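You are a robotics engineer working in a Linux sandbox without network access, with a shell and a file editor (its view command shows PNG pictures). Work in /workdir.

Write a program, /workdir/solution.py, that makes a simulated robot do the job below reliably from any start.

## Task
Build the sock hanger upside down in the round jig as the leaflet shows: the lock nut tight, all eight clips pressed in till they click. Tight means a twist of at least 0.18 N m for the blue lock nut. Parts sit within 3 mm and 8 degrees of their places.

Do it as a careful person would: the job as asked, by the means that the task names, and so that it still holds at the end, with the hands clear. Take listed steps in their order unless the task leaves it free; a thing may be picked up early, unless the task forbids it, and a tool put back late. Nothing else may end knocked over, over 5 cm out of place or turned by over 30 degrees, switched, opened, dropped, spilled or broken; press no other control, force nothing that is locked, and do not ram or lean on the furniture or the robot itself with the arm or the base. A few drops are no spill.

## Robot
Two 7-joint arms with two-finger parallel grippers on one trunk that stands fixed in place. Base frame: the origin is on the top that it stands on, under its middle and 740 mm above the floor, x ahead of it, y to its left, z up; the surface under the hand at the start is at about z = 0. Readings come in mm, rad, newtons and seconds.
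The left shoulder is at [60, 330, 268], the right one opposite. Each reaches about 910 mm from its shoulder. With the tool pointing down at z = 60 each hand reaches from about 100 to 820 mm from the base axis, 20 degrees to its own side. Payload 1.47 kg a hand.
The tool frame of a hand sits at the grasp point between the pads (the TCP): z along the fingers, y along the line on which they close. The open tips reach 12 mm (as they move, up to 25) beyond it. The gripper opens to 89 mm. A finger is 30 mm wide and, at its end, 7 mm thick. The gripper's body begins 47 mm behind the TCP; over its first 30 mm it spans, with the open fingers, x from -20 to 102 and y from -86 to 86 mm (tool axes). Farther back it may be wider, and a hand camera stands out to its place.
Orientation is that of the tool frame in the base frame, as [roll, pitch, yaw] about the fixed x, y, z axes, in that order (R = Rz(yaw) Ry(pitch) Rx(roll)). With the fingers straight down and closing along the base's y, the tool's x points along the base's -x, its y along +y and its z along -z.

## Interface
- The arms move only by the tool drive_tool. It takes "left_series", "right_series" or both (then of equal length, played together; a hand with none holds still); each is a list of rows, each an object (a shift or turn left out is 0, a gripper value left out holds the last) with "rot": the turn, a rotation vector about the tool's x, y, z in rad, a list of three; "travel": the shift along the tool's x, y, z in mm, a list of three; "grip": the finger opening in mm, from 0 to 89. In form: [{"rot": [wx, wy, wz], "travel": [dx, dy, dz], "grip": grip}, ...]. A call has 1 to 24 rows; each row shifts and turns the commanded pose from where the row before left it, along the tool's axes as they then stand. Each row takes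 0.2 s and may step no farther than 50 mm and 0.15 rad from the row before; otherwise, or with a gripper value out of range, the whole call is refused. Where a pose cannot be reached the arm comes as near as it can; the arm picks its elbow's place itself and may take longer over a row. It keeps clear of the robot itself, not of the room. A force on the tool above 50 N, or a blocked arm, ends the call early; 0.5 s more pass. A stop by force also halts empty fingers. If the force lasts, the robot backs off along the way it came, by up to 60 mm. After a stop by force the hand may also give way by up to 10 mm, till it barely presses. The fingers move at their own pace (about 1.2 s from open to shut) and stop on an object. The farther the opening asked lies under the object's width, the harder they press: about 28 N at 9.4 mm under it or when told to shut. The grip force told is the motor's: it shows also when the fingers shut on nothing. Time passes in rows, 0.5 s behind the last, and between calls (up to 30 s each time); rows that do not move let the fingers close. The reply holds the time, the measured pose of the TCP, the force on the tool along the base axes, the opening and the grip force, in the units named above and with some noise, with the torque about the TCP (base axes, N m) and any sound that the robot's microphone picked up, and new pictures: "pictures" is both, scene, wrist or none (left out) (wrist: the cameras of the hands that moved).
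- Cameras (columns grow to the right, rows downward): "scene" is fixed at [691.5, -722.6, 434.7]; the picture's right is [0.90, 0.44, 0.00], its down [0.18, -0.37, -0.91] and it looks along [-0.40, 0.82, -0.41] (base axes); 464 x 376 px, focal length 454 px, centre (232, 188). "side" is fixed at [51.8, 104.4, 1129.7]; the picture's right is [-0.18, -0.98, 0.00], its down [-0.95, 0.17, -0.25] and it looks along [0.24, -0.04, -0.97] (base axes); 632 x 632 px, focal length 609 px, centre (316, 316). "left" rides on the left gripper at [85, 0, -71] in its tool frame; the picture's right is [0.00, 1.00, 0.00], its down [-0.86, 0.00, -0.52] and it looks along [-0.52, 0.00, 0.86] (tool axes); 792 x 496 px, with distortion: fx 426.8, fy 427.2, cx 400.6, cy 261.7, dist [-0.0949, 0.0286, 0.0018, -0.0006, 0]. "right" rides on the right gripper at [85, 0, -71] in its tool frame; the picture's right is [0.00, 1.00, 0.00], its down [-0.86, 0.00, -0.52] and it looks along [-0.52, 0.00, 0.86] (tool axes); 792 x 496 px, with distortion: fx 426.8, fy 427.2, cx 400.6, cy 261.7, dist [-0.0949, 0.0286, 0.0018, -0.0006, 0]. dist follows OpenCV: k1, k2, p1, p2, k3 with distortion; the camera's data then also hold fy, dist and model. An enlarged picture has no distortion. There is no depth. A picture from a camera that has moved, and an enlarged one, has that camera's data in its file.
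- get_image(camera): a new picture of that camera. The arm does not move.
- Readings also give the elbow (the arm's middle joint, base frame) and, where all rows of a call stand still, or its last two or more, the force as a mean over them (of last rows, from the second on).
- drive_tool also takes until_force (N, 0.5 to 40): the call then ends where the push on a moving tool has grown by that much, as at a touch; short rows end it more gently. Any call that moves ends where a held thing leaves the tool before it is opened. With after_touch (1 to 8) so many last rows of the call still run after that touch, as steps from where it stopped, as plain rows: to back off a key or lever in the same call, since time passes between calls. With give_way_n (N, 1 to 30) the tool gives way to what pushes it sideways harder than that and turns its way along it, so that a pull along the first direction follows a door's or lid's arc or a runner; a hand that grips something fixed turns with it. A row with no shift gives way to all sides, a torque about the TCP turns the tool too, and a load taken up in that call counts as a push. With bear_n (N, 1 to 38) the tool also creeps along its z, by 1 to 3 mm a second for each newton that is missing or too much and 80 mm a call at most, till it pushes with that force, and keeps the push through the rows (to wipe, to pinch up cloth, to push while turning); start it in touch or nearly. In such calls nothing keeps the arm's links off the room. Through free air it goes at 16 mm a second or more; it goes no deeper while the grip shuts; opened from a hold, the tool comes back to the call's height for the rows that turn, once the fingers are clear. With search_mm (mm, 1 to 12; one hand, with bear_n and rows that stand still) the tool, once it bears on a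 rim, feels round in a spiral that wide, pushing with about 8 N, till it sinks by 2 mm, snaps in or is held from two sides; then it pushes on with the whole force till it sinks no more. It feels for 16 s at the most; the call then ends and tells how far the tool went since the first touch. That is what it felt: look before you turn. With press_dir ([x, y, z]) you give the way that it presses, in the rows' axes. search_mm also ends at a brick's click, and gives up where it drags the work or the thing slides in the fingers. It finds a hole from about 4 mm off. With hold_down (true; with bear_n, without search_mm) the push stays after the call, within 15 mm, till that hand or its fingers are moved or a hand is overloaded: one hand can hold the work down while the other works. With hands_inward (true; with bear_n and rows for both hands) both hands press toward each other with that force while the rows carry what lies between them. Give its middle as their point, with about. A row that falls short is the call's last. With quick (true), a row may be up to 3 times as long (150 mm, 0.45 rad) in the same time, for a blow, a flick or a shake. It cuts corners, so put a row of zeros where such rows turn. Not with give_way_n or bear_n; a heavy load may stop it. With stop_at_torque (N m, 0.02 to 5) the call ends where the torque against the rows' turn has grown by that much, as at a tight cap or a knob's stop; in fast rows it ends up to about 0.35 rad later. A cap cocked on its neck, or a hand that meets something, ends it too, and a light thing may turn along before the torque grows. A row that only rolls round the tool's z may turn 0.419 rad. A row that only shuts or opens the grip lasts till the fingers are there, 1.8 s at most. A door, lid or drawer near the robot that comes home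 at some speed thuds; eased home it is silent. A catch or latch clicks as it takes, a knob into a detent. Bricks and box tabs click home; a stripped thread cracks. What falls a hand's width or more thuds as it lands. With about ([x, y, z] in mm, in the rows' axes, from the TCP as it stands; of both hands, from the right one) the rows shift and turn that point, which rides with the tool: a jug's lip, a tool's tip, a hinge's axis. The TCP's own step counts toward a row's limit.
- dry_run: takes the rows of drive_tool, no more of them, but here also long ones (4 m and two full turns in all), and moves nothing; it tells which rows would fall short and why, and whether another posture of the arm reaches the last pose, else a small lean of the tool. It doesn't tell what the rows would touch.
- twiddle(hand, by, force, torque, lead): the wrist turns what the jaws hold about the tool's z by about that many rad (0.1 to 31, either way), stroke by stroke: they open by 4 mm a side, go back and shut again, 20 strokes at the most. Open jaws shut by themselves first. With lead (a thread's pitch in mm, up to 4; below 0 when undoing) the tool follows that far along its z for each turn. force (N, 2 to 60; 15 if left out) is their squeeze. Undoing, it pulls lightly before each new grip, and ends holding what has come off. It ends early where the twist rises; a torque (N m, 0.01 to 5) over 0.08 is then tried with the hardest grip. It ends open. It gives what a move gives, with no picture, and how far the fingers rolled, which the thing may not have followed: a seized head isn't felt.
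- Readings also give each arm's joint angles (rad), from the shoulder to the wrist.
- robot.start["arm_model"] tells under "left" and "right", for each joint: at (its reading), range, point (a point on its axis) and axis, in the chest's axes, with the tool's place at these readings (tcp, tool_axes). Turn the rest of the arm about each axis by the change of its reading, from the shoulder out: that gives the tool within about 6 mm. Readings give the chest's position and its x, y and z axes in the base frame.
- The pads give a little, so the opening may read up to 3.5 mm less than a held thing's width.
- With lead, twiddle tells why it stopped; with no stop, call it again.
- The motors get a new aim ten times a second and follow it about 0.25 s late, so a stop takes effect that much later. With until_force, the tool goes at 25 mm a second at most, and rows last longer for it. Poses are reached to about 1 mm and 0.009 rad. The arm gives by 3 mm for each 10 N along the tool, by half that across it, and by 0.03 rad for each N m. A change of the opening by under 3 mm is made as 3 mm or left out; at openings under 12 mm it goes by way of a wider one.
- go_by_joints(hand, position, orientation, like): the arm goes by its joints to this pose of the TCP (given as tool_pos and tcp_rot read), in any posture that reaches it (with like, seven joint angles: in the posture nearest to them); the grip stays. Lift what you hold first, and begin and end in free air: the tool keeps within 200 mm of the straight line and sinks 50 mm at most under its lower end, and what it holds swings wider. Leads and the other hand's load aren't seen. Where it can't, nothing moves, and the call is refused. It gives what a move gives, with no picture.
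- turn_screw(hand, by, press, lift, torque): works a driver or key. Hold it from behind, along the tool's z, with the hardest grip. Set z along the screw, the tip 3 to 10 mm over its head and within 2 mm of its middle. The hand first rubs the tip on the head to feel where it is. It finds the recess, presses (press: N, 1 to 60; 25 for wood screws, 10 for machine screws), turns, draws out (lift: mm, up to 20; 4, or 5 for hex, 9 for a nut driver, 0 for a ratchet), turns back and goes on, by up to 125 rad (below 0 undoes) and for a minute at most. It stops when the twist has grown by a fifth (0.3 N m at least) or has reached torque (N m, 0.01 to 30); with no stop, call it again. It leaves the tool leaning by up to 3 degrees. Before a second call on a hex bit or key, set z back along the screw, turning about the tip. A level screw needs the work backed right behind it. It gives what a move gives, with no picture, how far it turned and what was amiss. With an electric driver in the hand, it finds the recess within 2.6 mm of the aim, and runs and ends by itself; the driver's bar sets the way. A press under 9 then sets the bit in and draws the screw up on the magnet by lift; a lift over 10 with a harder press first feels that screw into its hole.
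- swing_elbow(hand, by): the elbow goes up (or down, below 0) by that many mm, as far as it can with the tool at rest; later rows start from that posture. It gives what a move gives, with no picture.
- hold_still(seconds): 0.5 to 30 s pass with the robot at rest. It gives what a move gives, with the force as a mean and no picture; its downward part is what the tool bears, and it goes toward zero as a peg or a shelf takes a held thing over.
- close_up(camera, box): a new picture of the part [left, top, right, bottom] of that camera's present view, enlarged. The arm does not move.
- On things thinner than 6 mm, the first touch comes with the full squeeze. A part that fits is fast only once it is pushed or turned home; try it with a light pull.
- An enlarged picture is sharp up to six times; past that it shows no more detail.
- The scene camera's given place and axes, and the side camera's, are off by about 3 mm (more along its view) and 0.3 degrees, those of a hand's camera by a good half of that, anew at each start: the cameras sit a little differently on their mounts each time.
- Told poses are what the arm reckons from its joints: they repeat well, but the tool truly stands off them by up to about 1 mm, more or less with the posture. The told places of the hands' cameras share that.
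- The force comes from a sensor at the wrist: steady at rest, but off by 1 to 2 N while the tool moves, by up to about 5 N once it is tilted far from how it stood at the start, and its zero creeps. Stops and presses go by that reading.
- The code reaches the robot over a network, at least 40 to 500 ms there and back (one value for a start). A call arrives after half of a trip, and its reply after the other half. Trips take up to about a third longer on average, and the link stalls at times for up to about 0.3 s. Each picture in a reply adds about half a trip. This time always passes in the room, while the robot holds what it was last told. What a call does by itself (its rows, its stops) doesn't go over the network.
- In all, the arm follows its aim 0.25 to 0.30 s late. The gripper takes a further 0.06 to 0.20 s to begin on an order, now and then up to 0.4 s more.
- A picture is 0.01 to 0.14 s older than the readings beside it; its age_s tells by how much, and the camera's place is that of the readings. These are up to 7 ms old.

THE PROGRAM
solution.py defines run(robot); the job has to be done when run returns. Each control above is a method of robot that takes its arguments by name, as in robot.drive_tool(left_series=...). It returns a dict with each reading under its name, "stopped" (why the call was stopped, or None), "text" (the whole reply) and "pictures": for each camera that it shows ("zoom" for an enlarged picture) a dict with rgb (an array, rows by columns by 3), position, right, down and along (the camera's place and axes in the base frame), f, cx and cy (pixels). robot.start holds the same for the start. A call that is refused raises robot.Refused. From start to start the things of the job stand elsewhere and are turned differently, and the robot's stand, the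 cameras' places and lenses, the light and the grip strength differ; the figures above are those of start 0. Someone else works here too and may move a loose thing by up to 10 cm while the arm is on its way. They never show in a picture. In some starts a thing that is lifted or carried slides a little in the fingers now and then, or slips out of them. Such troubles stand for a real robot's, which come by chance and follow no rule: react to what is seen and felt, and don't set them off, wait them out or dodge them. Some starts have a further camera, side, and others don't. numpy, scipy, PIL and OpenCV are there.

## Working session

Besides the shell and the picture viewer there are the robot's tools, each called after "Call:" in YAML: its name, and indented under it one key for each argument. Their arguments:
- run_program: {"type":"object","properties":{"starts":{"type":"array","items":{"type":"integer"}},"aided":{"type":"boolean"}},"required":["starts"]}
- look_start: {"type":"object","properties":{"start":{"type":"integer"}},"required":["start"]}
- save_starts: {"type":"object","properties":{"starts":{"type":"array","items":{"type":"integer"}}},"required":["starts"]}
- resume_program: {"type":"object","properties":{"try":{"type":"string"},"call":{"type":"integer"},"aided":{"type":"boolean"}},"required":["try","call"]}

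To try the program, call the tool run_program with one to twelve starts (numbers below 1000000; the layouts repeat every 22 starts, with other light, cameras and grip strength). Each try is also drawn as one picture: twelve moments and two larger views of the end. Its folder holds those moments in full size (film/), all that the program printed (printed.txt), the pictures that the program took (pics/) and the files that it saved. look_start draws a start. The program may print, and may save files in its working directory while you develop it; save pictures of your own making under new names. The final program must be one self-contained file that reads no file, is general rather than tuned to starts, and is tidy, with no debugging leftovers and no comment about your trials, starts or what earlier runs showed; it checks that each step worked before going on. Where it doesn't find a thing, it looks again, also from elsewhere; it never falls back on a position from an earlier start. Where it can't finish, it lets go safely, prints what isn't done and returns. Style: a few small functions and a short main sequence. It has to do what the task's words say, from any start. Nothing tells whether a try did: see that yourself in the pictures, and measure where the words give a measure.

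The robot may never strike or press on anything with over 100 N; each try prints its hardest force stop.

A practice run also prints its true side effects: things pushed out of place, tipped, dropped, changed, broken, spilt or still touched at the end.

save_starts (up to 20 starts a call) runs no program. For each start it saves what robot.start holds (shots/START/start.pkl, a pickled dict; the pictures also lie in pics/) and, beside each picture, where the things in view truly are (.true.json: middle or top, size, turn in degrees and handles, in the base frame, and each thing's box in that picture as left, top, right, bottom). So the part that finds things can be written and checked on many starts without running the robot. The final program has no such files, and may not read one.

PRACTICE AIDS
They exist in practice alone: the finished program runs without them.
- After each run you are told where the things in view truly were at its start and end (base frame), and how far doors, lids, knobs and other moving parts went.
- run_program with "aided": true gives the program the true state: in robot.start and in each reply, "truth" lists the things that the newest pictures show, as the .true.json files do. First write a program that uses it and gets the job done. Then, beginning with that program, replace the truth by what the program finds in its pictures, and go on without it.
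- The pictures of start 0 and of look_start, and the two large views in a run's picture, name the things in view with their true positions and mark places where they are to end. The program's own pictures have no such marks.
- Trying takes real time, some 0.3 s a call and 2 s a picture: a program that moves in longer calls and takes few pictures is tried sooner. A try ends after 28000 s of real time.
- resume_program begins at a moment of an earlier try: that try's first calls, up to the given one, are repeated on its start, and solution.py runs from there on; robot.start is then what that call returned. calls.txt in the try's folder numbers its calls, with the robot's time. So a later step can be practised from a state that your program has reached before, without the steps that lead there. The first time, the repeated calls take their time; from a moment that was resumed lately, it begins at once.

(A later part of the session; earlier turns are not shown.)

```bash
cd /workdir; cat dev/p4_hand.py dev/p5_kinds.py
```

```text
# ---------------------------------------------------------------- the hands

def rows_along(way):
    steps = [inv(a) @ b for a, b in zip(way, way[1:])]
    return [{"travel": step[:3, 3].tolist(), "rot": turn_of(step).tolist()} for step in steps]


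def gap_round(tool, opening, cloud):
    """How near the gripper comes to some points, up to 12 mm."""
    boxes, points = gripper_boxes(opening), apply(inv(tool), cloud)
    points = points[(abs(points - (0, 0, -135)) < (115, 105, 175)).all(1)][:, None]
    return np.maximum(boxes[:, 0] - points, points - boxes[:, 1]).max(2).min(initial=12)


class Hand:
    """An arm with its gripper and camera.

    jig is the jig's pose as this arm measures it, tall holds points that it has to pass over, and failed the tool
    poses that have not worked since it last fitted a part. What it drops goes into lost.
    """

    def __init__(self, robot, side, lost):
        self.robot, self.side, self.lost, self.state = robot, side, lost, robot.start
        self.sign = 1 if side == "left" else -1
        self.shoulder = np.array(robot.start["arm_model"][side]["point"][0]) * (1, 1, 0)
        self.gains, self.camera_error = white_balance(robot.start["pictures"][side]), np.zeros(6)
        self.mount = inv(self.pose) @ View(robot.start["pictures"][side]).told
        self.berth = tool_down((330, 450 * self.sign, 280), 0)
        self.aim, self.jig, self.load, self.heard = self.pose, None, None, ""
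        self.tall, self.failed = np.zeros((0, 3)), []

    def read(self, name):
        return np.array(self.state[f"{self.side}_{name}"], float)

    @property
    def pose(self):
        return pose_of(self.read("tool_pos"), Rotation.from_euler("xyz", self.read("tcp_rot")).as_rotvec())

    @property
    def width(self):
        return float(self.read("gripper_width"))

    def call(self, control, **arguments):
        self.state = getattr(self.robot, control)(**arguments)
        self.heard += "".join(line for line in self.state["text"].splitlines() if line.startswith("heard"))
        if self.load and (self.width < 3 or "left the tool" in (self.state["stopped"] or "")):
            kind, self.load = self.load.kind, None
            self.lost.append((kind, self.pose[:3, 3]))
            raise Trouble(f"the {kind.name} slipped out of the fingers")
        return self.state

    def drive(self, rows, **options):
        for first in range(0, len(rows), 24):
            reply = self.call("drive_tool", **{self.side + "_series": rows[first:first + 24]}, **options)
            if reply["stopped"]:
                break
        return reply

    def bear(self, force, **options):
        """Pushes straight down with a force."""
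        return self.drive([{}] * 6, bear_n=force, press_dir=(-self.pose[2, :3]).tolist(), **options)

    def ease(self):
        """Takes the push off, so that the tool doesn't spring when the fingers open."""
        for _ in range(2):
            self.bear(1, give_way_n=1)

    def grip(self, opening):
        self.drive([{"grip": float(opening)}])

    def wrist(self, pose):
        """From the foot of the arm to its wrist, at a tool pose."""
        return apply(pose, (0, 0, -WRIST_LENGTH)) - self.shoulder

    def twist(self, pose):
        """How far the last joint is from the middle of its range, at a tool pose."""
        return wrap(heading_of(pose) - bearing(self.wrist(pose)))

    def way(self, start, goal, step, curved=False):
        """Poses on a straight line, or on a curve round the shoulder with the wrist turning through its middle."""
        here, there = start[:3, 3] - self.shoulder, goal[:3, 3] - self.shoulder
        roll, bend = wrap(heading_of(goal) - heading_of(start)), 0
        if curved:
            joint, bend = self.sign * self.read("joint angles")[6], wrap(bearing(there) - bearing(here))
            swing = wrap(bearing(self.wrist(goal)) - bearing(self.wrist(start)))
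            roll = self.twist(goal) - joint - wrap(self.twist(start) - joint) + swing
        lean = turn_of(inv(level((0, 0, 0), roll) @ start) @ goal)
        there = apply(level((0, 0, 0), -bend), there)
        length = norm(there - here) + abs(bend) * max(norm(here[:2]), norm(there[:2]))
        way = []
        for t in np.linspace(0, 1, int(np.ceil(max(length / step, (abs(roll) + norm(lean)) / 0.145, 1))) + 1):
            way.append(level((0, 0, 0), roll * t) @ start @ pose_of(turn=lean * t))
            way[-1][:3, 3] = self.shoulder + apply(level((0, 0, 0), bend * t), here + (there - here) * t)
        return way

    def move(self, goal, step=30, curved=False, **options):
        """Moves to a goal, taking out half of what the last move missed by; tells why it was stopped, if it was."""
        start, miss = self.pose, inv(self.aim) @ self.pose
        if norm(miss[:3, 3]) < 1.5 and norm(turn_of(miss)) < 0.015:
            start = self.aim @ pose_of(miss[:3, 3] / 2, turn_of(miss) / 2)
        stopped = self.drive(rows_along(self.way(start, goal, step, curved)), **options)["stopped"]
        self.aim = self.pose if stopped else goal
        return stopped

    def draw_out(self, goal):
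        """Moves gently out of a tight place; where the tool catches on something, it steps away from the jig and goes on."""
        for _ in range(4):
            if not self.move(goal, step=5, until_force=12):
                return
            away = 4 * unit(bearing((self.pose - self.jig)[:3, 3]))
            self.move(shifted(self.pose, away), step=2, until_force=12)
            goal = shifted(goal, away)
        raise DeadEnd(f"the {self.side} hand is caught")

    def height_over(self, clear, goal):
        """The height of the TCP at which gripper and load stay above clear on the way to a goal."""
        outline = gripper_corners(self.width)
        if self.load:
            outline = np.vstack([outline, apply(self.load.held, self.load.kind.shape.vertices)])
        return clear - min((outline @ pose[2, :3]).min() for pose in self.way(self.pose, goal, 100, curved=True))

    def route(self, goal, clear):
        """The poses over the hand and over a goal between which it stays above the height clear and off the tall points."""
        for height in self.height_over(clear, goal) + np.arange(0, 161, 40):
            ends = [raised(pose, max(height - pose[2, 3], 0)) for pose in (self.pose, goal)]
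            if all(gap_round(pose, self.width, self.tall) > 10 for pose in self.way(*ends, 40, curved=True)):
                break
        return ends

    def travel(self, goal, clear):
        """Rises, swings over and comes down at a goal; tells whether it got there."""
        lifted, above = self.route(goal, clear)
        stopped = lifted[2, 3] > self.pose[2, 3] + 3 and self.move(lifted)
        stopped = stopped or self.move(above, step=40, curved=True)
        if not stopped and alike(self.pose, above) and above[2, 3] > goal[2, 3]:
            stopped = self.move(goal, step=25)
        if stopped:
            raise Trouble(f"the {self.side} hand was stopped: {stopped}")
        return alike(self.pose, goal)

    def reaches(self, goal, clear):
        """Asks the robot whether it could travel to a goal with its fingers as they are."""
        lifted, above = self.route(goal, clear)
        swing = self.way(lifted, above, 40, curved=True)
        rows = rows_along([self.pose] + swing[:-1][::len(swing) // 16 + 1] + [above, goal])
        return "every row is in reach" in self.robot.dry_run(**{self.side + "_series": rows})["text"]

    def look(self):
        picture = self.drive([{}], pictures="wrist")["pictures"][self.side]
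        view = View(picture, self.camera_error, self.gains)
        view.covers = [(finger_shape(self.width), self.pose)]
        return view

    def viewpoint(self, point, distance, heading):
        """The upright tool pose whose camera looks at a point from a distance."""
        tool = tool_down((0, 0, 0), heading)
        camera = tool @ self.mount
        return shifted(tool, point - camera[:3, 3] - distance * camera[:3, 2])

    def park(self):
        self.travel(self.berth, 255)

    def straighten(self, limit):
        """Puts the elbow back over the arm's own plane if it has swung off by more than a limit; tells whether it had."""
        if abs(self.read("joint angles")[2]) < limit:
            return False
        self.park()
        like = [-self.sign * bearing(self.wrist(self.berth)), -0.65, 0, 2.4, 0, 1.35, self.sign * self.twist(self.berth)]
        self.call("go_by_joints", hand=self.side, position=self.berth[:3, 3].tolist(), like=[float(angle) for angle in like],
                  orientation=Rotation.from_matrix(self.berth[:3, :3]).as_euler("xyz").tolist())
        return True


# ---------------------------------------------------------------- the parts and how to take them

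@dataclass(eq=False)
class Grasp:
    """A way to take a part; tool is the tool's pose in the part's frame. The part may measure up to slack less than width."""
    tool: np.ndarray
    width: float
    opening: float
    cost: float
    slack: float = 4.2


@dataclass(eq=False)
class Kind:
    """A kind of part and the side of the hand that fits it.

    It waits at the height rest in its holder, if it has one, and looks like waiting there. It goes in from entry
    above its seat, and is in once it stands less than proud above it. tumbled lists (stance, grasps) for the
    other ways in which it can lie.
    """
    name: str
    count: int
    side: str
    colour: str
    shape: Shape
    entry: float
    proud: float
    grasps: list
    tumbled: list
    rest: float = 0.0
    holder: Shape = None
    waiting: Shape = None

    def __post_init__(self):
        self.waiting = self.waiting or self.shape
        self.stances = [np.eye(4)] + [stance for stance, _ in self.tumbled]


@dataclass(eq=False)
class Part:
    """A part and its pose. A stray one doesn't lie where it first waited; for a cornered one no grasp was found."""
    kind: Kind
    pose: np.ndarray
    stray: bool = False
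    cornered: bool = False

    @property
    def middle(self):
        return apply(self.pose, self.kind.shape.middle)

    @property
    def upright(self):
        return tilt_of(self.pose) < 0.7

    @property
    def grasps(self):
        ways = [(np.eye(4), self.kind.grasps)] + self.kind.tumbled
        return [grasp for stance, grasps in ways if tilt_of(self.pose @ inv(stance)) < 0.9 for grasp in grasps]


@dataclass(eq=False)
class Load:
    """A part in the fingers; held is its pose in the tool frame."""
    kind: Kind
    grasp: Grasp
    held: np.ndarray


def grasp_of(point, heading, width, play, lean=0.0, cost=0.0, stance=np.eye(4)):
    """The grasp over a point whose lowest finger corner stays at the height of that point."""
    rise = 15 * abs(np.sin(lean))
    tool = backed(raised(tool_down(point, heading, lean), rise), tip_reach(width))
    return Grasp(inv(stance) @ tool, width, width + 2 * play, cost + rise / 2)


def corner_grasp(point, heading, width, lean, cost, stance=np.eye(4)):
    """The grasp whose lowest finger corners lie on both sides of a point."""
    ahead = 15 * np.cos(lean) * np.clip(lean / 0.5, -1, 1) * unit(heading)
    return grasp_of(point + ahead, heading, width, 5.5, lean, cost, stance)


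def pinches(part):
    """Makeshift grasps of a part as it lies, from any side. It may turn as they shut; they only fetch it out of a corner."""
    points, grasps = apply(part.pose, part.kind.shape.cloud), []
    for centre, heading, lean in product(apply(part.pose, part.kind.shape.centres[[0, 1, -1]]), np.arange(20) * np.pi / 10,
                                         np.radians((0, -16, -24, -32, -36, 16, 32, 44, 54))):
        tool = corner_grasp(np.array((*centre[:2], points[:, 2].min() + 1.5)), heading, 0, lean, 0).tool
        x, y, z = apply(inv(tool), points).T
        across = y[(abs(x) < 16) & (z < tip_reach(0) + 1)]
        if len(across) > 10 and np.ptp(across) < 70:
            width = np.ptp(across)
            tool = tool @ pose_of((0, across.min() + width / 2, tip_reach(0) - tip_reach(width)))
            grasps.append(Grasp(inv(part.pose) @ tool, width, width + 11, 3 + width / 4 + 7 * abs(np.sin(lean)), width - 5))
    return grasps


def tumbled(shape, angles, contact, width, floor, headings=BOTH_WAYS, leans=(0, 16, -16, -28, 40, 50, 57)):
    """A stance, given by Euler angles in degrees, and its grasps with a finger corner under the contact point."""
    stance = pose_of(turn=Rotation.from_euler("zyx", angles, degrees=True).as_rotvec())
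    stance[2, 3] = -apply(stance, shape.vertices)[:, 2].min()
    point = apply(stance, contact) * (1, 1, 0)
    return stance, [corner_grasp(point + (0, 0, floor + extra), heading, width, lean, extra, stance)
                    for heading, lean, extra in product(headings, np.radians(leans), (0, 2.5))]


def arm_kind(colour):
    shape, end, places = ARMS[colour], arm_length(colour), (53, 42, 62) if colour == "teal" else (27, 21, 35)
    by_bar = [grasp_of((x, 0, 1.3), heading, 8, 5, lean, cost=0.3 * (x != places[0]) + 0.5 * (heading == 0))
              for x, heading, lean in product(places, BOTH_WAYS, np.radians([0, 8, -8, 16, -16, 24, -24, -31, 32]))]
    ways = [tumbled(shape, (0, 0, roll), (end, 0, 7.5), width, floor, leans=(0, 16, -16, -28, 30, 45))
            for roll, width, floor in ((90, 15, 11), (-90, 15, 11), (180, 17.6, 9))]
    return Kind(colour + " arm", 4, "left", colour, shape, 7, 3, by_bar, ways)


ARM_KINDS = {colour: arm_kind(colour) for colour in ARMS}
HOOKS = Kind("hook", 1, "right", "pale", HOOK, 53, 8,
             [grasp_of((0, 0, 14.5), heading, 10.8, 9) for heading in BOTH_WAYS],
             [tumbled(HOOK, (yaw, 81, 0), (0, 0, 26), 10.8, 7) for yaw in (90, -90)], JIG_TOP, STAND_BLOCK, STAND)
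HUBS = Kind("hub", 1, "right", "pale", HUB, 34, 4,
            [grasp_of((0, 0, 1.3), heading, 58.8, 7, lean) for heading in TWELFTHS for lean in np.radians([0, 12, 24])],
            [tumbled(HUB, (0, 180, 0), (0, 0, 5), 58.8, 2, TWELFTHS), tumbled(HUB, (0, 90, 0), (0, 0, 5), 58.8, 20)])
NUTS = Kind("lock nut", 1, "left", "blue", NUT, 17, 12.5,
            [grasp_of((0, 0, 6), heading, 29, 8, lean) for heading in TWELFTHS for lean in np.radians([0, 12, 24])],
            [tumbled(NUT, (0, 180, 0), (0, 0, 2), 54.6, 8, TWELFTHS), tumbled(NUT, (0, 127, 0), (0, 0, 2), 54.6, 12, TWELFTHS)])
CLIPS = Kind("clip", 8, "right", "yellow", CLIP, 10, 7,
             [grasp_of((0, 0, 13), heading, 11.8 + abs(np.sin(heading)), 6, lean, cost=0.5 * abs(np.sin(heading)))
              for heading in QUARTERS for lean in np.radians([0, 8, -8, 16, -16, 24, -24, 30])],
             [tumbled(CLIP, (yaw, 92.5, 0), (0, 0, 25), 13.3, 1.8) for yaw in (0, 90, 180, 270)], TRAY_TOP, TRAY_CELL)
KINDS = (HOOKS, HUBS, *ARM_KINDS.values(), NUTS, CLIPS)
```

```bash
cd /workdir; cat dev/p6_bench.py
```

```text
# ---------------------------------------------------------------- finding the jig

def find_jig(hand):
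    """The jig's rough pose, from the first picture that shows it well."""
    for y in (None, 0, 200, -100):
        if y is not None:
            hand.travel(tool_down((450, y * hand.sign, 330), 0), 300)
        pose, score = spot_jig(hand.look())
        if score > 0.7:
            return pose
    raise Trouble("the jig was not found")


def calibrate(hand, jig, clear):
    """Looks at the jig from all sides, and fits its pose together with the camera's mounting error."""
    views, azimuth = [], bearing(jig[:3, 3] - hand.shoulder)
    for twist, aside, distance in ((-2.1, -60, 200), (-1.0, 60, 260), (0, -60, 260), (1.0, 60, 190), (2.1, 0, 220)):
        point = apply(jig, (0, 0, JIG_TOP)) + aside * unit(azimuth + twist + np.pi / 2)
        hand.travel(hand.viewpoint(point, distance, azimuth + twist), clear)
        views.append(hand.look())
    guesses = [[fit([view], JIG, jig @ level((0, 0, 0), yaw), reach=8) for view in views] for yaw in (0, np.pi / 2)]
    fits = max(guesses, key=lambda fits: sum(score for _, score in fits))
    if min(score for _, score in fits) < 0.6:
        raise Trouble("the jig could not be measured")
    matches = [match(view, JIG, pose, (), 1.5) for view, (pose, _) in zip(views, fits)]

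    def jig_at(values):
        return level(fits[0][0][:3, 3] * (1, 1, 0) + values[:3], yaw_of(fits[0][0]) + values[3])

    def errors(values):
        mounting = pose_of(values[4:7], values[7:])
        gaps = [misfit(view, jig_at(values), m, view.told @ mounting) for view, m in zip(views, matches)]
        return np.r_[softened(np.concatenate(gaps), 0.3), values[2], values[4:7] / 5, values[7:] * 60]
    values = least_squares(errors, np.zeros(10), x_scale=[1, 1, 1, 0.01, 1, 1, 1, 0.01, 0.01, 0.01]).x
    hand.jig, hand.camera_error = jig_at(values), values[4:]


# ---------------------------------------------------------------- what is where

def of_kind(parts, *kinds):
    return [part for part in parts if part.kind in kinds]


class Bench:
    """What is known of the room: loose parts in the base frame, built ones in the jig's frame.

    lost lists (kind, point) for the parts that have to be sought anew, and vacant the waiting parts that have
    turned out not to be there since the last one was fitted.
    """

    def __init__(self, robot):
        self.loose, self.built, self.lost, self.vacant = [], [], [], []
        self.hands = {side: Hand(robot, side, self.lost) for side in ("left", "right")}
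        self.fixtures = [(COLUMN, level(place)) for place in [(15, 0, 0)] + [h.shoulder for h in self.hands.values()]]
        self.hand, self.jig, self.locked = None, None, False

    @property
    def clear(self):
        """A height above everything on the table."""
        tops = [apply(part.pose, part.kind.shape.vertices)[:, 2].max() for part in self.loose + self.built]
        return max(tops + [98]) + 15

    def use(self, side):
        """Hands the work over to one hand and takes the other out of its way."""
        hand = self.hands[side]
        if hand is not self.hand:
            self.hands["left" if side == "right" else "right"].park()
            self.hand = hand
        hand.straighten(1.1)
        if hand.jig is None:
            self.orient(hand)
        return hand

    def orient(self, hand):
        """A hand's first look round: at the jig, at the leaflet behind it and at the parts that it is to fit."""
        calibrate(hand, find_jig(hand) if self.jig is None else self.jig, self.clear)
        if self.jig is None:
            self.jig = hand.jig
            hand.travel(hand.viewpoint(self.jig[:3, 3] + (230, 0, 60), 430, -2.9 * hand.sign), self.clear)
            leaflet = spot_leaflet(hand.look(), self.jig)
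            if leaflet is not None:
                self.fixtures.append((LEAFLET, leaflet))
                for each in self.hands.values():
                    each.tall = apply(leaflet, LEAFLET.cloud[::5])
        self.survey([kind for kind in KINDS if kind.side == hand.side])

    def go(self, goal):
        """Takes the hand to a goal; where the arm falls short, once more from its straight posture."""
        if not self.hand.travel(goal, self.clear):
            self.hand.straighten(0)
            if not self.hand.travel(goal, self.clear):
                self.hand.failed.append(goal)
                raise Trouble(f"the {self.hand.side} hand fell short")

    def things(self, without=None):
        """Everything that is known to stand in the room, as (shape, pose), the jig first."""
        return ([(JIG, self.hand.jig)] + self.fixtures
                + [(part.kind.holder, part.pose) for part in self.loose if part.kind.holder and not part.stray]
                + [(part.kind.shape, part.pose) for part in self.loose if part is not without]
                + [(part.kind.shape, self.hand.jig @ part.pose) for part in self.built if part is not without])

    def cloud(self, without=None):
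        return np.vstack([apply(pose, shape.cloud) for shape, pose in self.things(without)])

    def missing(self, kind):
        return kind.count - len(of_kind(self.built + self.loose, kind))

    def unseat(self, part):
        """Notes that a part that was built in has to be sought anew."""
        self.built.remove(part)
        self.lost.append((part.kind, apply(self.jig, part.middle)))

    def survey(self, kinds):
        """Looks over the hand's side of the table, from several places if need be, for waiting parts of these kinds."""
        hand, scores = self.hand, {}
        centre, kept = hand.jig[:3, 3], [part for part in self.loose if part.kind not in kinds or part.stray]

        def on_table(point):
            return 40 < point[0] < 720 and abs(point[1]) < 760 and (point - centre)[1] * hand.sign > -150 and norm((point - centre)[:2]) > 110

        for x, y, heading in ((490, 260, 0), (300, 420, 1.3), (330, 130, -1.2), (520, 120, 0.3), (420, 480, 0.4)):
            hand.travel(tool_down((x, centre[1] + y * hand.sign, 320), heading * hand.sign), 230)
            view = hand.look()
            view.covers += [(JIG, hand.jig)] + [thing for thing in self.fixtures if thing[0] in (COLUMN, LEAFLET)]
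            for kind in kinds:
                scores.update((Part(kind, pose), score) for pose, score in spot(view, kind.waiting, kind.colour, kind.rest, on_table))
            self.loose = list(kept)
            for part in sorted(scores, key=scores.get, reverse=True):
                twin = any(norm(part.middle - other.middle) < 16 for other in of_kind(self.loose + self.vacant, part.kind))
                if not twin and self.missing(part.kind) > 0:
                    self.loose.append(part)
            if not any(self.missing(kind) for kind in kinds):
                break

    def views_round(self, point, distance=260):
        """Pictures of a point from up to four sides."""
        hand, cloud, views = self.hand, self.cloud(), []
        azimuth = bearing(point - hand.shoulder)
        easier = unit(azimuth) * np.sign(450 - norm(point - hand.shoulder))
        hand.grip(89)
        for twist in sorted((-2.1, -0.7, 0.7, 2.1), reverse=bool(hand.twist(hand.pose) > 0)):
            poses = (hand.viewpoint(point + more * easier, distance + more * 0.7, azimuth + twist) for more in (0, 45, 90, 135, 180))
            pose = next((pose for pose in poses if strain(hand, pose, 89, cloud) < 5 and hand.reaches(pose, self.clear)), None)
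            if pose is not None:
                hand.travel(pose, self.clear)
                views.append(hand.look())
        return views

    def search(self, kind, point):
        """Looks round a point for a part that may lie in any way, and may have shifted the hub; tells whether it found one."""
        views = self.views_round(np.array([*point[:2], 45]))
        if len(views) < 2:
            return False
        self.measure(views, of_kind(self.built, HUBS))
        slots = [raised(self.hand.jig, JIG_TOP)] + [pose for shape, pose in self.fixtures if shape is STAND_BLOCK]
        hints = [slot @ pose_of((x, 0, 0)) for slot in slots for x in range(-16, 17, 8) if kind is HOOKS]
        pose, score = spot_fallen(views, kind.shape, kind.colour, kind.stances, point, self.things(), hints)
        if score > 0.45:
            self.loose.append(Part(kind, pose, stray=True))
        return score > 0.45

    def scour(self, kind, centre, radius):
        """Searches place after place within a radius of a centre, the nearest first; tells whether it found a part."""
        places = [centre, self.jig[:3, 3], *lattice((150, 340, 530), range(-570, 571, 190), [0]).reshape(-1, 3)]
        for distance, point in sorted(((norm((point - centre)[:2]), point) for point in places), key=lambda place: place[0]):
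            if distance < radius:
                self.use(kind.side if point[1] * self.hands[kind.side].sign > -200 else "left" if point[1] > 0 else "right")
                if self.search(kind, point):
                    return True
        return False

    def recover(self):
        """Seeks the lost parts round where they last were."""
        while self.lost:
            self.scour(*self.lost.pop(), 260)

    def find(self, kind):
        """Makes sure that a loose part of a kind is known."""
        if not of_kind(self.loose, kind):
            self.survey([kind])
        if not of_kind(self.loose, kind) and not self.scour(kind, self.hands[kind.side].shoulder + (300, 0, 0), np.inf):
            raise DeadEnd(f"no {kind.name} was found")

    def inspect(self, part, view):
        """Measures a waiting part from close by; False if it isn't where it was."""
        kind, middle = part.kind, level(part.middle)
        covers = [thing for thing in self.things(part) if thing[0] is not kind.holder]
        turns = {CLIPS: np.arange(-3, 5) * np.pi / 8, HOOKS: [0]}.get(kind, BOTH_WAYS)
        fits = [fit([view], kind.waiting, middle @ level((0, 0, 0), turn) @ inv(middle) @ part.pose, covers=covers) for turn in turns]
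        pose, score = max(fits, key=lambda f: f[1] - 0.02 * abs(wrap(yaw_of(f[0]) - yaw_of(part.pose))))
        if score > 0.5:
            part.pose = level((*pose[:2, 3], kind.rest), yaw_of(pose))
        return score > 0.5

    def measure(self, views, parts, load=(), slack=SEATED):
        """Updates the poses of some built parts from pictures; tells the jig's pose in them and the parts' scores."""
        jig, score = fit(views, JIG, self.hand.jig, (1, 1, 0.3, 0.0005, 0.0005, 0.01), self.things()[1:] + list(load), reach=2)
        jig, scores = jig if score > 0.6 else self.hand.jig, []
        for part in parts:
            shape = HOOK_HEAD if part.kind is HOOKS else part.kind.shape
            pose, score = fit(views, shape, jig @ part.pose, slack, self.things(part)[1:] + list(load), reach=3)
            if score > 0.45:
                part.pose = inv(jig) @ pose
            scores.append(score)
        return jig, scores


# ---------------------------------------------------------------- planning

def strain(hand, tool, opening, cloud):
    """How awkward a tool pose is: infinite where it is out of reach or the gripper would touch something."""
    twist, wrist = abs(hand.twist(tool)), hand.wrist(tool)
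    tips = apply(tool, [(0, side * (opening / 2 + 3.5), tip_reach(opening)) for side in (1, -1)]) - hand.shoulder
    unfolded = min(np.hypot(norm(wrist[:2]) - 76, wrist[2] - 268) - 141, norm(wrist[:2]) - 170, norm(tips[:, :2], axis=1).min() - 92)
    if twist > 2.75 or unfolded < 0 or lean_of(tool) > 1.16 or apply(tool, gripper_corners(opening))[:, 2].min() < 0.7:
        return np.inf
    gap, failures = gap_round(tool, opening, cloud), sum(alike(tool, failed, 70) for failed in hand.failed)
    if gap < 0.9 or failures > 2:
        return np.inf
    return 4 / gap + 6 * failures + 4 * max(twist - 2.2, 0) + 10 * max(lean_of(tool) - 0.6, 0) + max(3 - unfolded / 6, 0)


def set_downs(kind, grasp, held):
    """(cost, tool pose over the origin) for letting a part go on the table; best where it settles nearest to upright."""
    options, corners = [], gripper_corners(grasp.width + 5)
    for axis, angle in product(np.eye(3)[:2], np.radians(range(-64, 65, 4))):
        tool = tool_down((0, 0, 0), 0) @ pose_of(turn=axis * angle)
        points = apply(tool @ held, kind.shape.vertices)
        tool = raised(tool, -min(points[:, 2].min(), apply(tool, corners)[:, 2].min() - 0.8))
        topple, settled = min((tilt_of(tool @ held @ inv(stance)), tilt_of(stance)) for stance in kind.stances)
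        height = apply(tool @ held, kind.shape.middle)[2]
        options.append((24 * settled * (not kind.holder) + 12 * topple + (0.25 if axis[1] else 0.7) * height + abs(angle), tool))
    return sorted(options, key=lambda option: option[0])


def easiest(bench, part, grasps, ends_of):
    """The grasps that keep clear of the room, the easiest first, each with its easiest ends: [(grasp, ends)]."""
    hand, cloud, plans = bench.hand, bench.cloud(part), []
    for grasp in grasps:
        tool = part.pose @ grasp.tool
        cost = grasp.cost + strain(hand, tool, grasp.opening, cloud)
        if cost < np.inf and all(strain(hand, raised(backed(tool, 50), up), grasp.width + 30, cloud) < np.inf for up in (0, 30)):
            ends = sorted((end for end in ends_of(grasp, cloud) if end[0] < np.inf), key=lambda end: end[0])
            plans += [(cost + ends[0][0], grasp, [end for _, end in ends[:3]])] if ends else []
    return [plan[1:] for plan in sorted(plans, key=lambda plan: plan[0])[:30]]


def plan(bench, part, seats=()):
    """The easiest grasp that takes a part, with the easiest of the seats that it can then go to: (grasp, seat) or None."""
    hand = bench.hand

    def to_seats(grasp, cloud):
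        return [(strain(hand, hand.jig @ seat @ grasp.tool, grasp.width + 6, cloud), seat) for seat in seats]

    def to_table(grasp, _):
        return [(4 * set_downs(part.kind, grasp, inv(grasp.tool))[0][0], None)]
    plans = easiest(bench, part, part.grasps, to_seats if seats else to_table)
    plans += [] if seats else easiest(bench, part, pinches(part), lambda *_: [(0, None)])
    for grasp, ends in plans:
        if abs(hand.width - grasp.opening) > 3:
            hand.grip(grasp.opening)
        for seat in ends if hand.reaches(part.pose @ grasp.tool, bench.clear) else ():
            if seat is None or hand.reaches(hand.jig @ seat @ grasp.tool, bench.clear):
                return grasp, seat
    return plan(bench, part, seats) if plans and hand.straighten(0.25) else None


# ---------------------------------------------------------------- taking and putting

FIRM, SLID = (3, 0.5, 0.05, 0.002, 0.002, 0.05), (3, 0.5, 3, 0.01, 0.1, 0.05)


def approach(bench, part, seats, choice):
    """Brings the open fingers before a part, and plans again as long as a close look shows it elsewhere."""
    hand = bench.hand
    for _ in range(3):
        planned = part.pose @ choice[0].tool
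        hand.grip(max(choice[0].opening, 45))
        bench.go(backed(planned, 50))
        if not part.stray and not bench.inspect(part, hand.look()):
            kinds = [kind for kind in KINDS if kind.side == hand.side and of_kind(bench.loose, kind)]
            bench.loose.remove(part)
            bench.vacant.append(part)
            bench.survey(kinds)
            raise Trouble(f"the {part.kind.name} was not where it had been")
        if alike(planned, part.pose @ choice[0].tool):
            return choice
        choice = plan(bench, part, seats)
        if choice is None:
            break
    raise Trouble(f"the {part.kind.name} could not be approached")


def take(bench, part, seats, choice):
    """Picks up a part as planned; tells the seat that it can go to."""
    hand, (grasp, seat) = bench.hand, approach(bench, part, seats, choice)
    goal = part.pose @ grasp.tool
    hand.grip(grasp.opening)
    hand.move(backed(goal, 28), step=10)
    arrived = not hand.move(goal, step=4, until_force=4) and norm((hand.pose - goal)[:3, 3]) < 2.5
    bench.loose.remove(part)
    if arrived:
        hand.grip(0)
    if not arrived or not -1.8 < grasp.width - hand.width < grasp.slack:
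        hand.failed.append(goal)
        hand.grip(grasp.opening)
        hand.draw_out(backed(goal, 50))
        if part.stray:
            bench.lost.append((part.kind, part.middle))
        else:
            bench.loose.append(part)
        raise Trouble(f"the fingers did not get the {part.kind.name}")
    bench.fixtures += [(part.kind.holder, part.pose)] if part.kind.holder and not part.stray else []
    hand.load = Load(part.kind, grasp, inv(grasp.tool))
    lift(hand, part)
    return seat


def lift(hand, part):
    """Lifts a part out of what it stands in, or draws it out from under the jig's rim."""
    corners = apply(part.pose, part.kind.shape.vertices) - hand.jig[:3, 3]
    under = JIG_RADIUS + 8 - norm(corners[:, :2], axis=1).min()
    if under < 0 or corners[:, 2].max() > 44:
        hand.draw_out(raised(hand.pose, max(18, part.kind.entry + 9)))
    else:
        hand.draw_out(raised(hand.pose, 18 if lean_of(hand.pose) < 0.6 else 4))
        hand.draw_out(shifted(hand.pose, 1.2 * under * unit(bearing(part.middle - hand.jig[:3, 3]))))


def free_spots(bench, kind, cloud):
    """Open places on the table, on the side of the hand that fits a kind of part; the best first."""
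    spots = lattice(range(200, 601, 40), range(-560, 561, 40), [0]).reshape(-1, 3)
    room = KDTree(cloud[:, :2]).query(spots[:, :2])[0].clip(max=kind.shape.radius + 60)
    home = bench.jig[:3, 3] + (0, 300 * bench.hands[kind.side].sign, 0)
    return spots[np.argsort(norm(spots - home, axis=1) + norm(spots - bench.hand.shoulder, axis=1).clip(600) - 6 * room)[:10]]


def lay_down(bench):
    """Lays the held part down in the open, turned so that it can be taken again and brought to its seat."""
    hand, load, cloud = bench.hand, bench.hand.load, bench.cloud()
    spots, fitter = free_spots(bench, load.kind, cloud), bench.hands[load.kind.side]

    def awkwardness(goal):
        part = Part(load.kind, goal @ load.held)
        steep = [grasp for grasp in part.grasps if not part.upright and lean_of(grasp.tool) < 0.8]
        again = min([20] + [strain(fitter, part.pose @ grasp.tool, grasp.opening, cloud) for grasp in steep])
        return strain(hand, goal, load.grasp.width + 5, cloud) + again
    for _, tool in set_downs(load.kind, load.grasp, load.held):
        centred = shifted(tool, -apply(tool @ load.held, load.kind.shape.middle) * (1, 1, 0))
        goals = [level(spot, bearing(spot - hand.shoulder) + twist) @ centred
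                 for spot, twist in product(spots, (1.6, -1.6, 0.8, -0.8, 2.4, -2.4, 0))]
        for cost, goal in sorted(zip(map(awkwardness, goals), goals), key=lambda option: option[0])[:12]:
            if cost < 27 and hand.reaches(goal, bench.clear):
                bench.go(raised(goal, 20))
                hand.move(goal, step=3, until_force=3)
                bench.lost.append((load.kind, apply(goal @ load.held, load.kind.shape.middle)))
                return let_go(hand)
    raise Trouble(f"there is no room to lay the {load.kind.name} down")


def let_go(hand):
    """Opens the fingers and draws them back."""
    grasp, hand.load = hand.load.grasp, None
    hand.grip(grasp.width + 6)
    if abs(hand.pose[2, 1]) > 0.5:
        hand.draw_out(shifted(hand.pose, -25 * hand.pose[:3, 2] * (1, 1, -0.1)))
    hand.draw_out(backed(hand.pose, 45))
    hand.grip(max(45, grasp.opening))


def restage(bench, part):
    """Lays a part that can't go straight to a seat down anew, by either hand."""
    for side in sorted(bench.hands, key=lambda side: side != part.kind.side):
        bench.use(side)
        choice = plan(bench, part)
        if choice:
            take(bench, part, (), choice)
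            return lay_down(bench)
    if part.cornered:
        bench.loose.remove(part)
        bench.vacant.append(part)
        bench.lost.append((part.kind, part.middle))
    part.cornered = True
    raise Trouble(f"the {part.kind.name} lies where it can't be taken")


def queue(bench, kind):
    """The loose parts of a kind: strays first, from the top, then those near the arm's foot, and cornered ones last."""
    bench.find(kind)
    shoulder = bench.hands[kind.side].shoulder
    return sorted(of_kind(bench.loose, kind), key=lambda part: (part.cornered, -part.stray * part.middle[2], norm(part.middle - shoulder)))


def fetch(bench, kind, seats):
    """Picks up a part of a kind and tells which of the seats it can go to."""
    first, *others = queue(bench, kind)
    bench.use(kind.side)
    in_the_way = any(part.stray and not part.cornered and part.middle[2] > JIG_TOP for part in bench.loose if part is not first)
    for part in [first] + [part for part in others if not first.stray and not part.stray]:
        choice = not (first.stray and in_the_way) and (part.upright or kind.holder) and plan(bench, part, seats)
        if choice:
            return take(bench, part, seats, choice)
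    restage(bench, first)
    raise Trouble(f"the {kind.name} could not go straight to a seat")


def measure_load(hand, view):
    """Updates the held part's pose in the tool from a picture, in case it has slid."""
    load, axes = hand.load, level((0, 0, 0), heading_of(hand.pose))
    believed, tips = hand.pose @ load.held, hand.pose @ pose_of((0, 0, 18))
    flips = [level((0, 0, 0), yaw) for yaw in BOTH_WAYS[:1 + (load.kind is HOOKS)]]
    trials = [(believed, FIRM, 0.07), (believed, SLID, 0)]
    trials += [(raised(tips @ pose_of(turn=(0, pitch, 0)) @ inv(tips) @ believed, -sink), SLID, -0.15)
               for pitch, sink in ((0, 6), (0.17, 2), (-0.17, 2))]
    best, most = believed, 0.4
    for (guess, slack, bonus), flip in product(trials, flips):
        if most < 1 + bonus:
            pose, score = fit([view], load.kind.shape, guess @ flip, slack, reach=4, axes=axes)
            best, most = (pose @ flip, score + bonus) if score + bonus > most else (best, most)
    load.held = inv(hand.pose) @ best


def line_up(bench, seat_of, guides):
    """Measures the held part and its seat from just over it, and sets it before the entry; tells the seat."""
    hand, load, view = bench.hand, bench.hand.load, bench.hand.look()
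    measure_load(hand, view)
    jig, _ = bench.measure([view], guides, [(load.kind.shape, hand.pose @ load.held)])
    seat = jig @ seat_of()
    for height in (7, 4.5, 2):
        hand.move(raised(seat, load.kind.entry + height) @ inv(load.held), step=5)
    return seat


def insert(bench, seat_of, guides=()):
    """Carries the held part over and lowers it into its seat; where it lands on an edge, looks again and feels round.

    seat_of gives the seat in the jig's frame; it may depend on the built parts named as guides.
    """
    hand, load = bench.hand, bench.hand.load
    hover = raised(hand.jig @ seat_of(), load.kind.entry + 12)
    bench.go(hover @ inv(load.held))
    for attempt in range(3):
        seat = line_up(bench, seat_of, guides)
        hand.move(raised(seat, -5) @ inv(load.held), step=2.5, until_force=4)
        if attempt and (hand.pose @ load.held - seat)[2, 3] > load.kind.proud:
            hand.bear(8, search_mm=5)
            hand.ease()
        if -3.5 < (hand.pose @ load.held - seat)[2, 3] < load.kind.proud:
            return
        hand.move(raised(hand.pose, 6), step=3)
        hand.move(hover @ inv(load.held), step=6)
    raise Trouble(f"the {load.kind.name} does not go in")


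def release(bench, seat, fast=False):
    """Lets go of the held part on its seat and checks that it sits there, unless it is known to be fast."""
    hand, part = bench.hand, Part(bench.hand.load.kind, seat)
    let_go(hand)
    bench.built.append(part)
    score, = bench.measure([hand.look()], [part])[1]
    if not fast and not (score > 0.45 and sits(part, seat, 4)):
        part.pose = seat
        score, = bench.measure(bench.views_round(apply(hand.jig, part.middle), 200), [part])[1]
        if not (score > 0.4 and sits(part, seat, 4)):
            bench.unseat(part)
            raise Trouble(f"the {part.kind.name} does not sit right")
    bench.vacant, hand.failed = [], []


def sits(part, seat, within):
    turn = wrap(yaw_of(part.pose) - yaw_of(seat), 2 * np.pi / part.kind.shape.folds)
    return norm(part.middle - apply(seat, part.kind.shape.middle)) < within and abs(turn) < np.radians(7)
```

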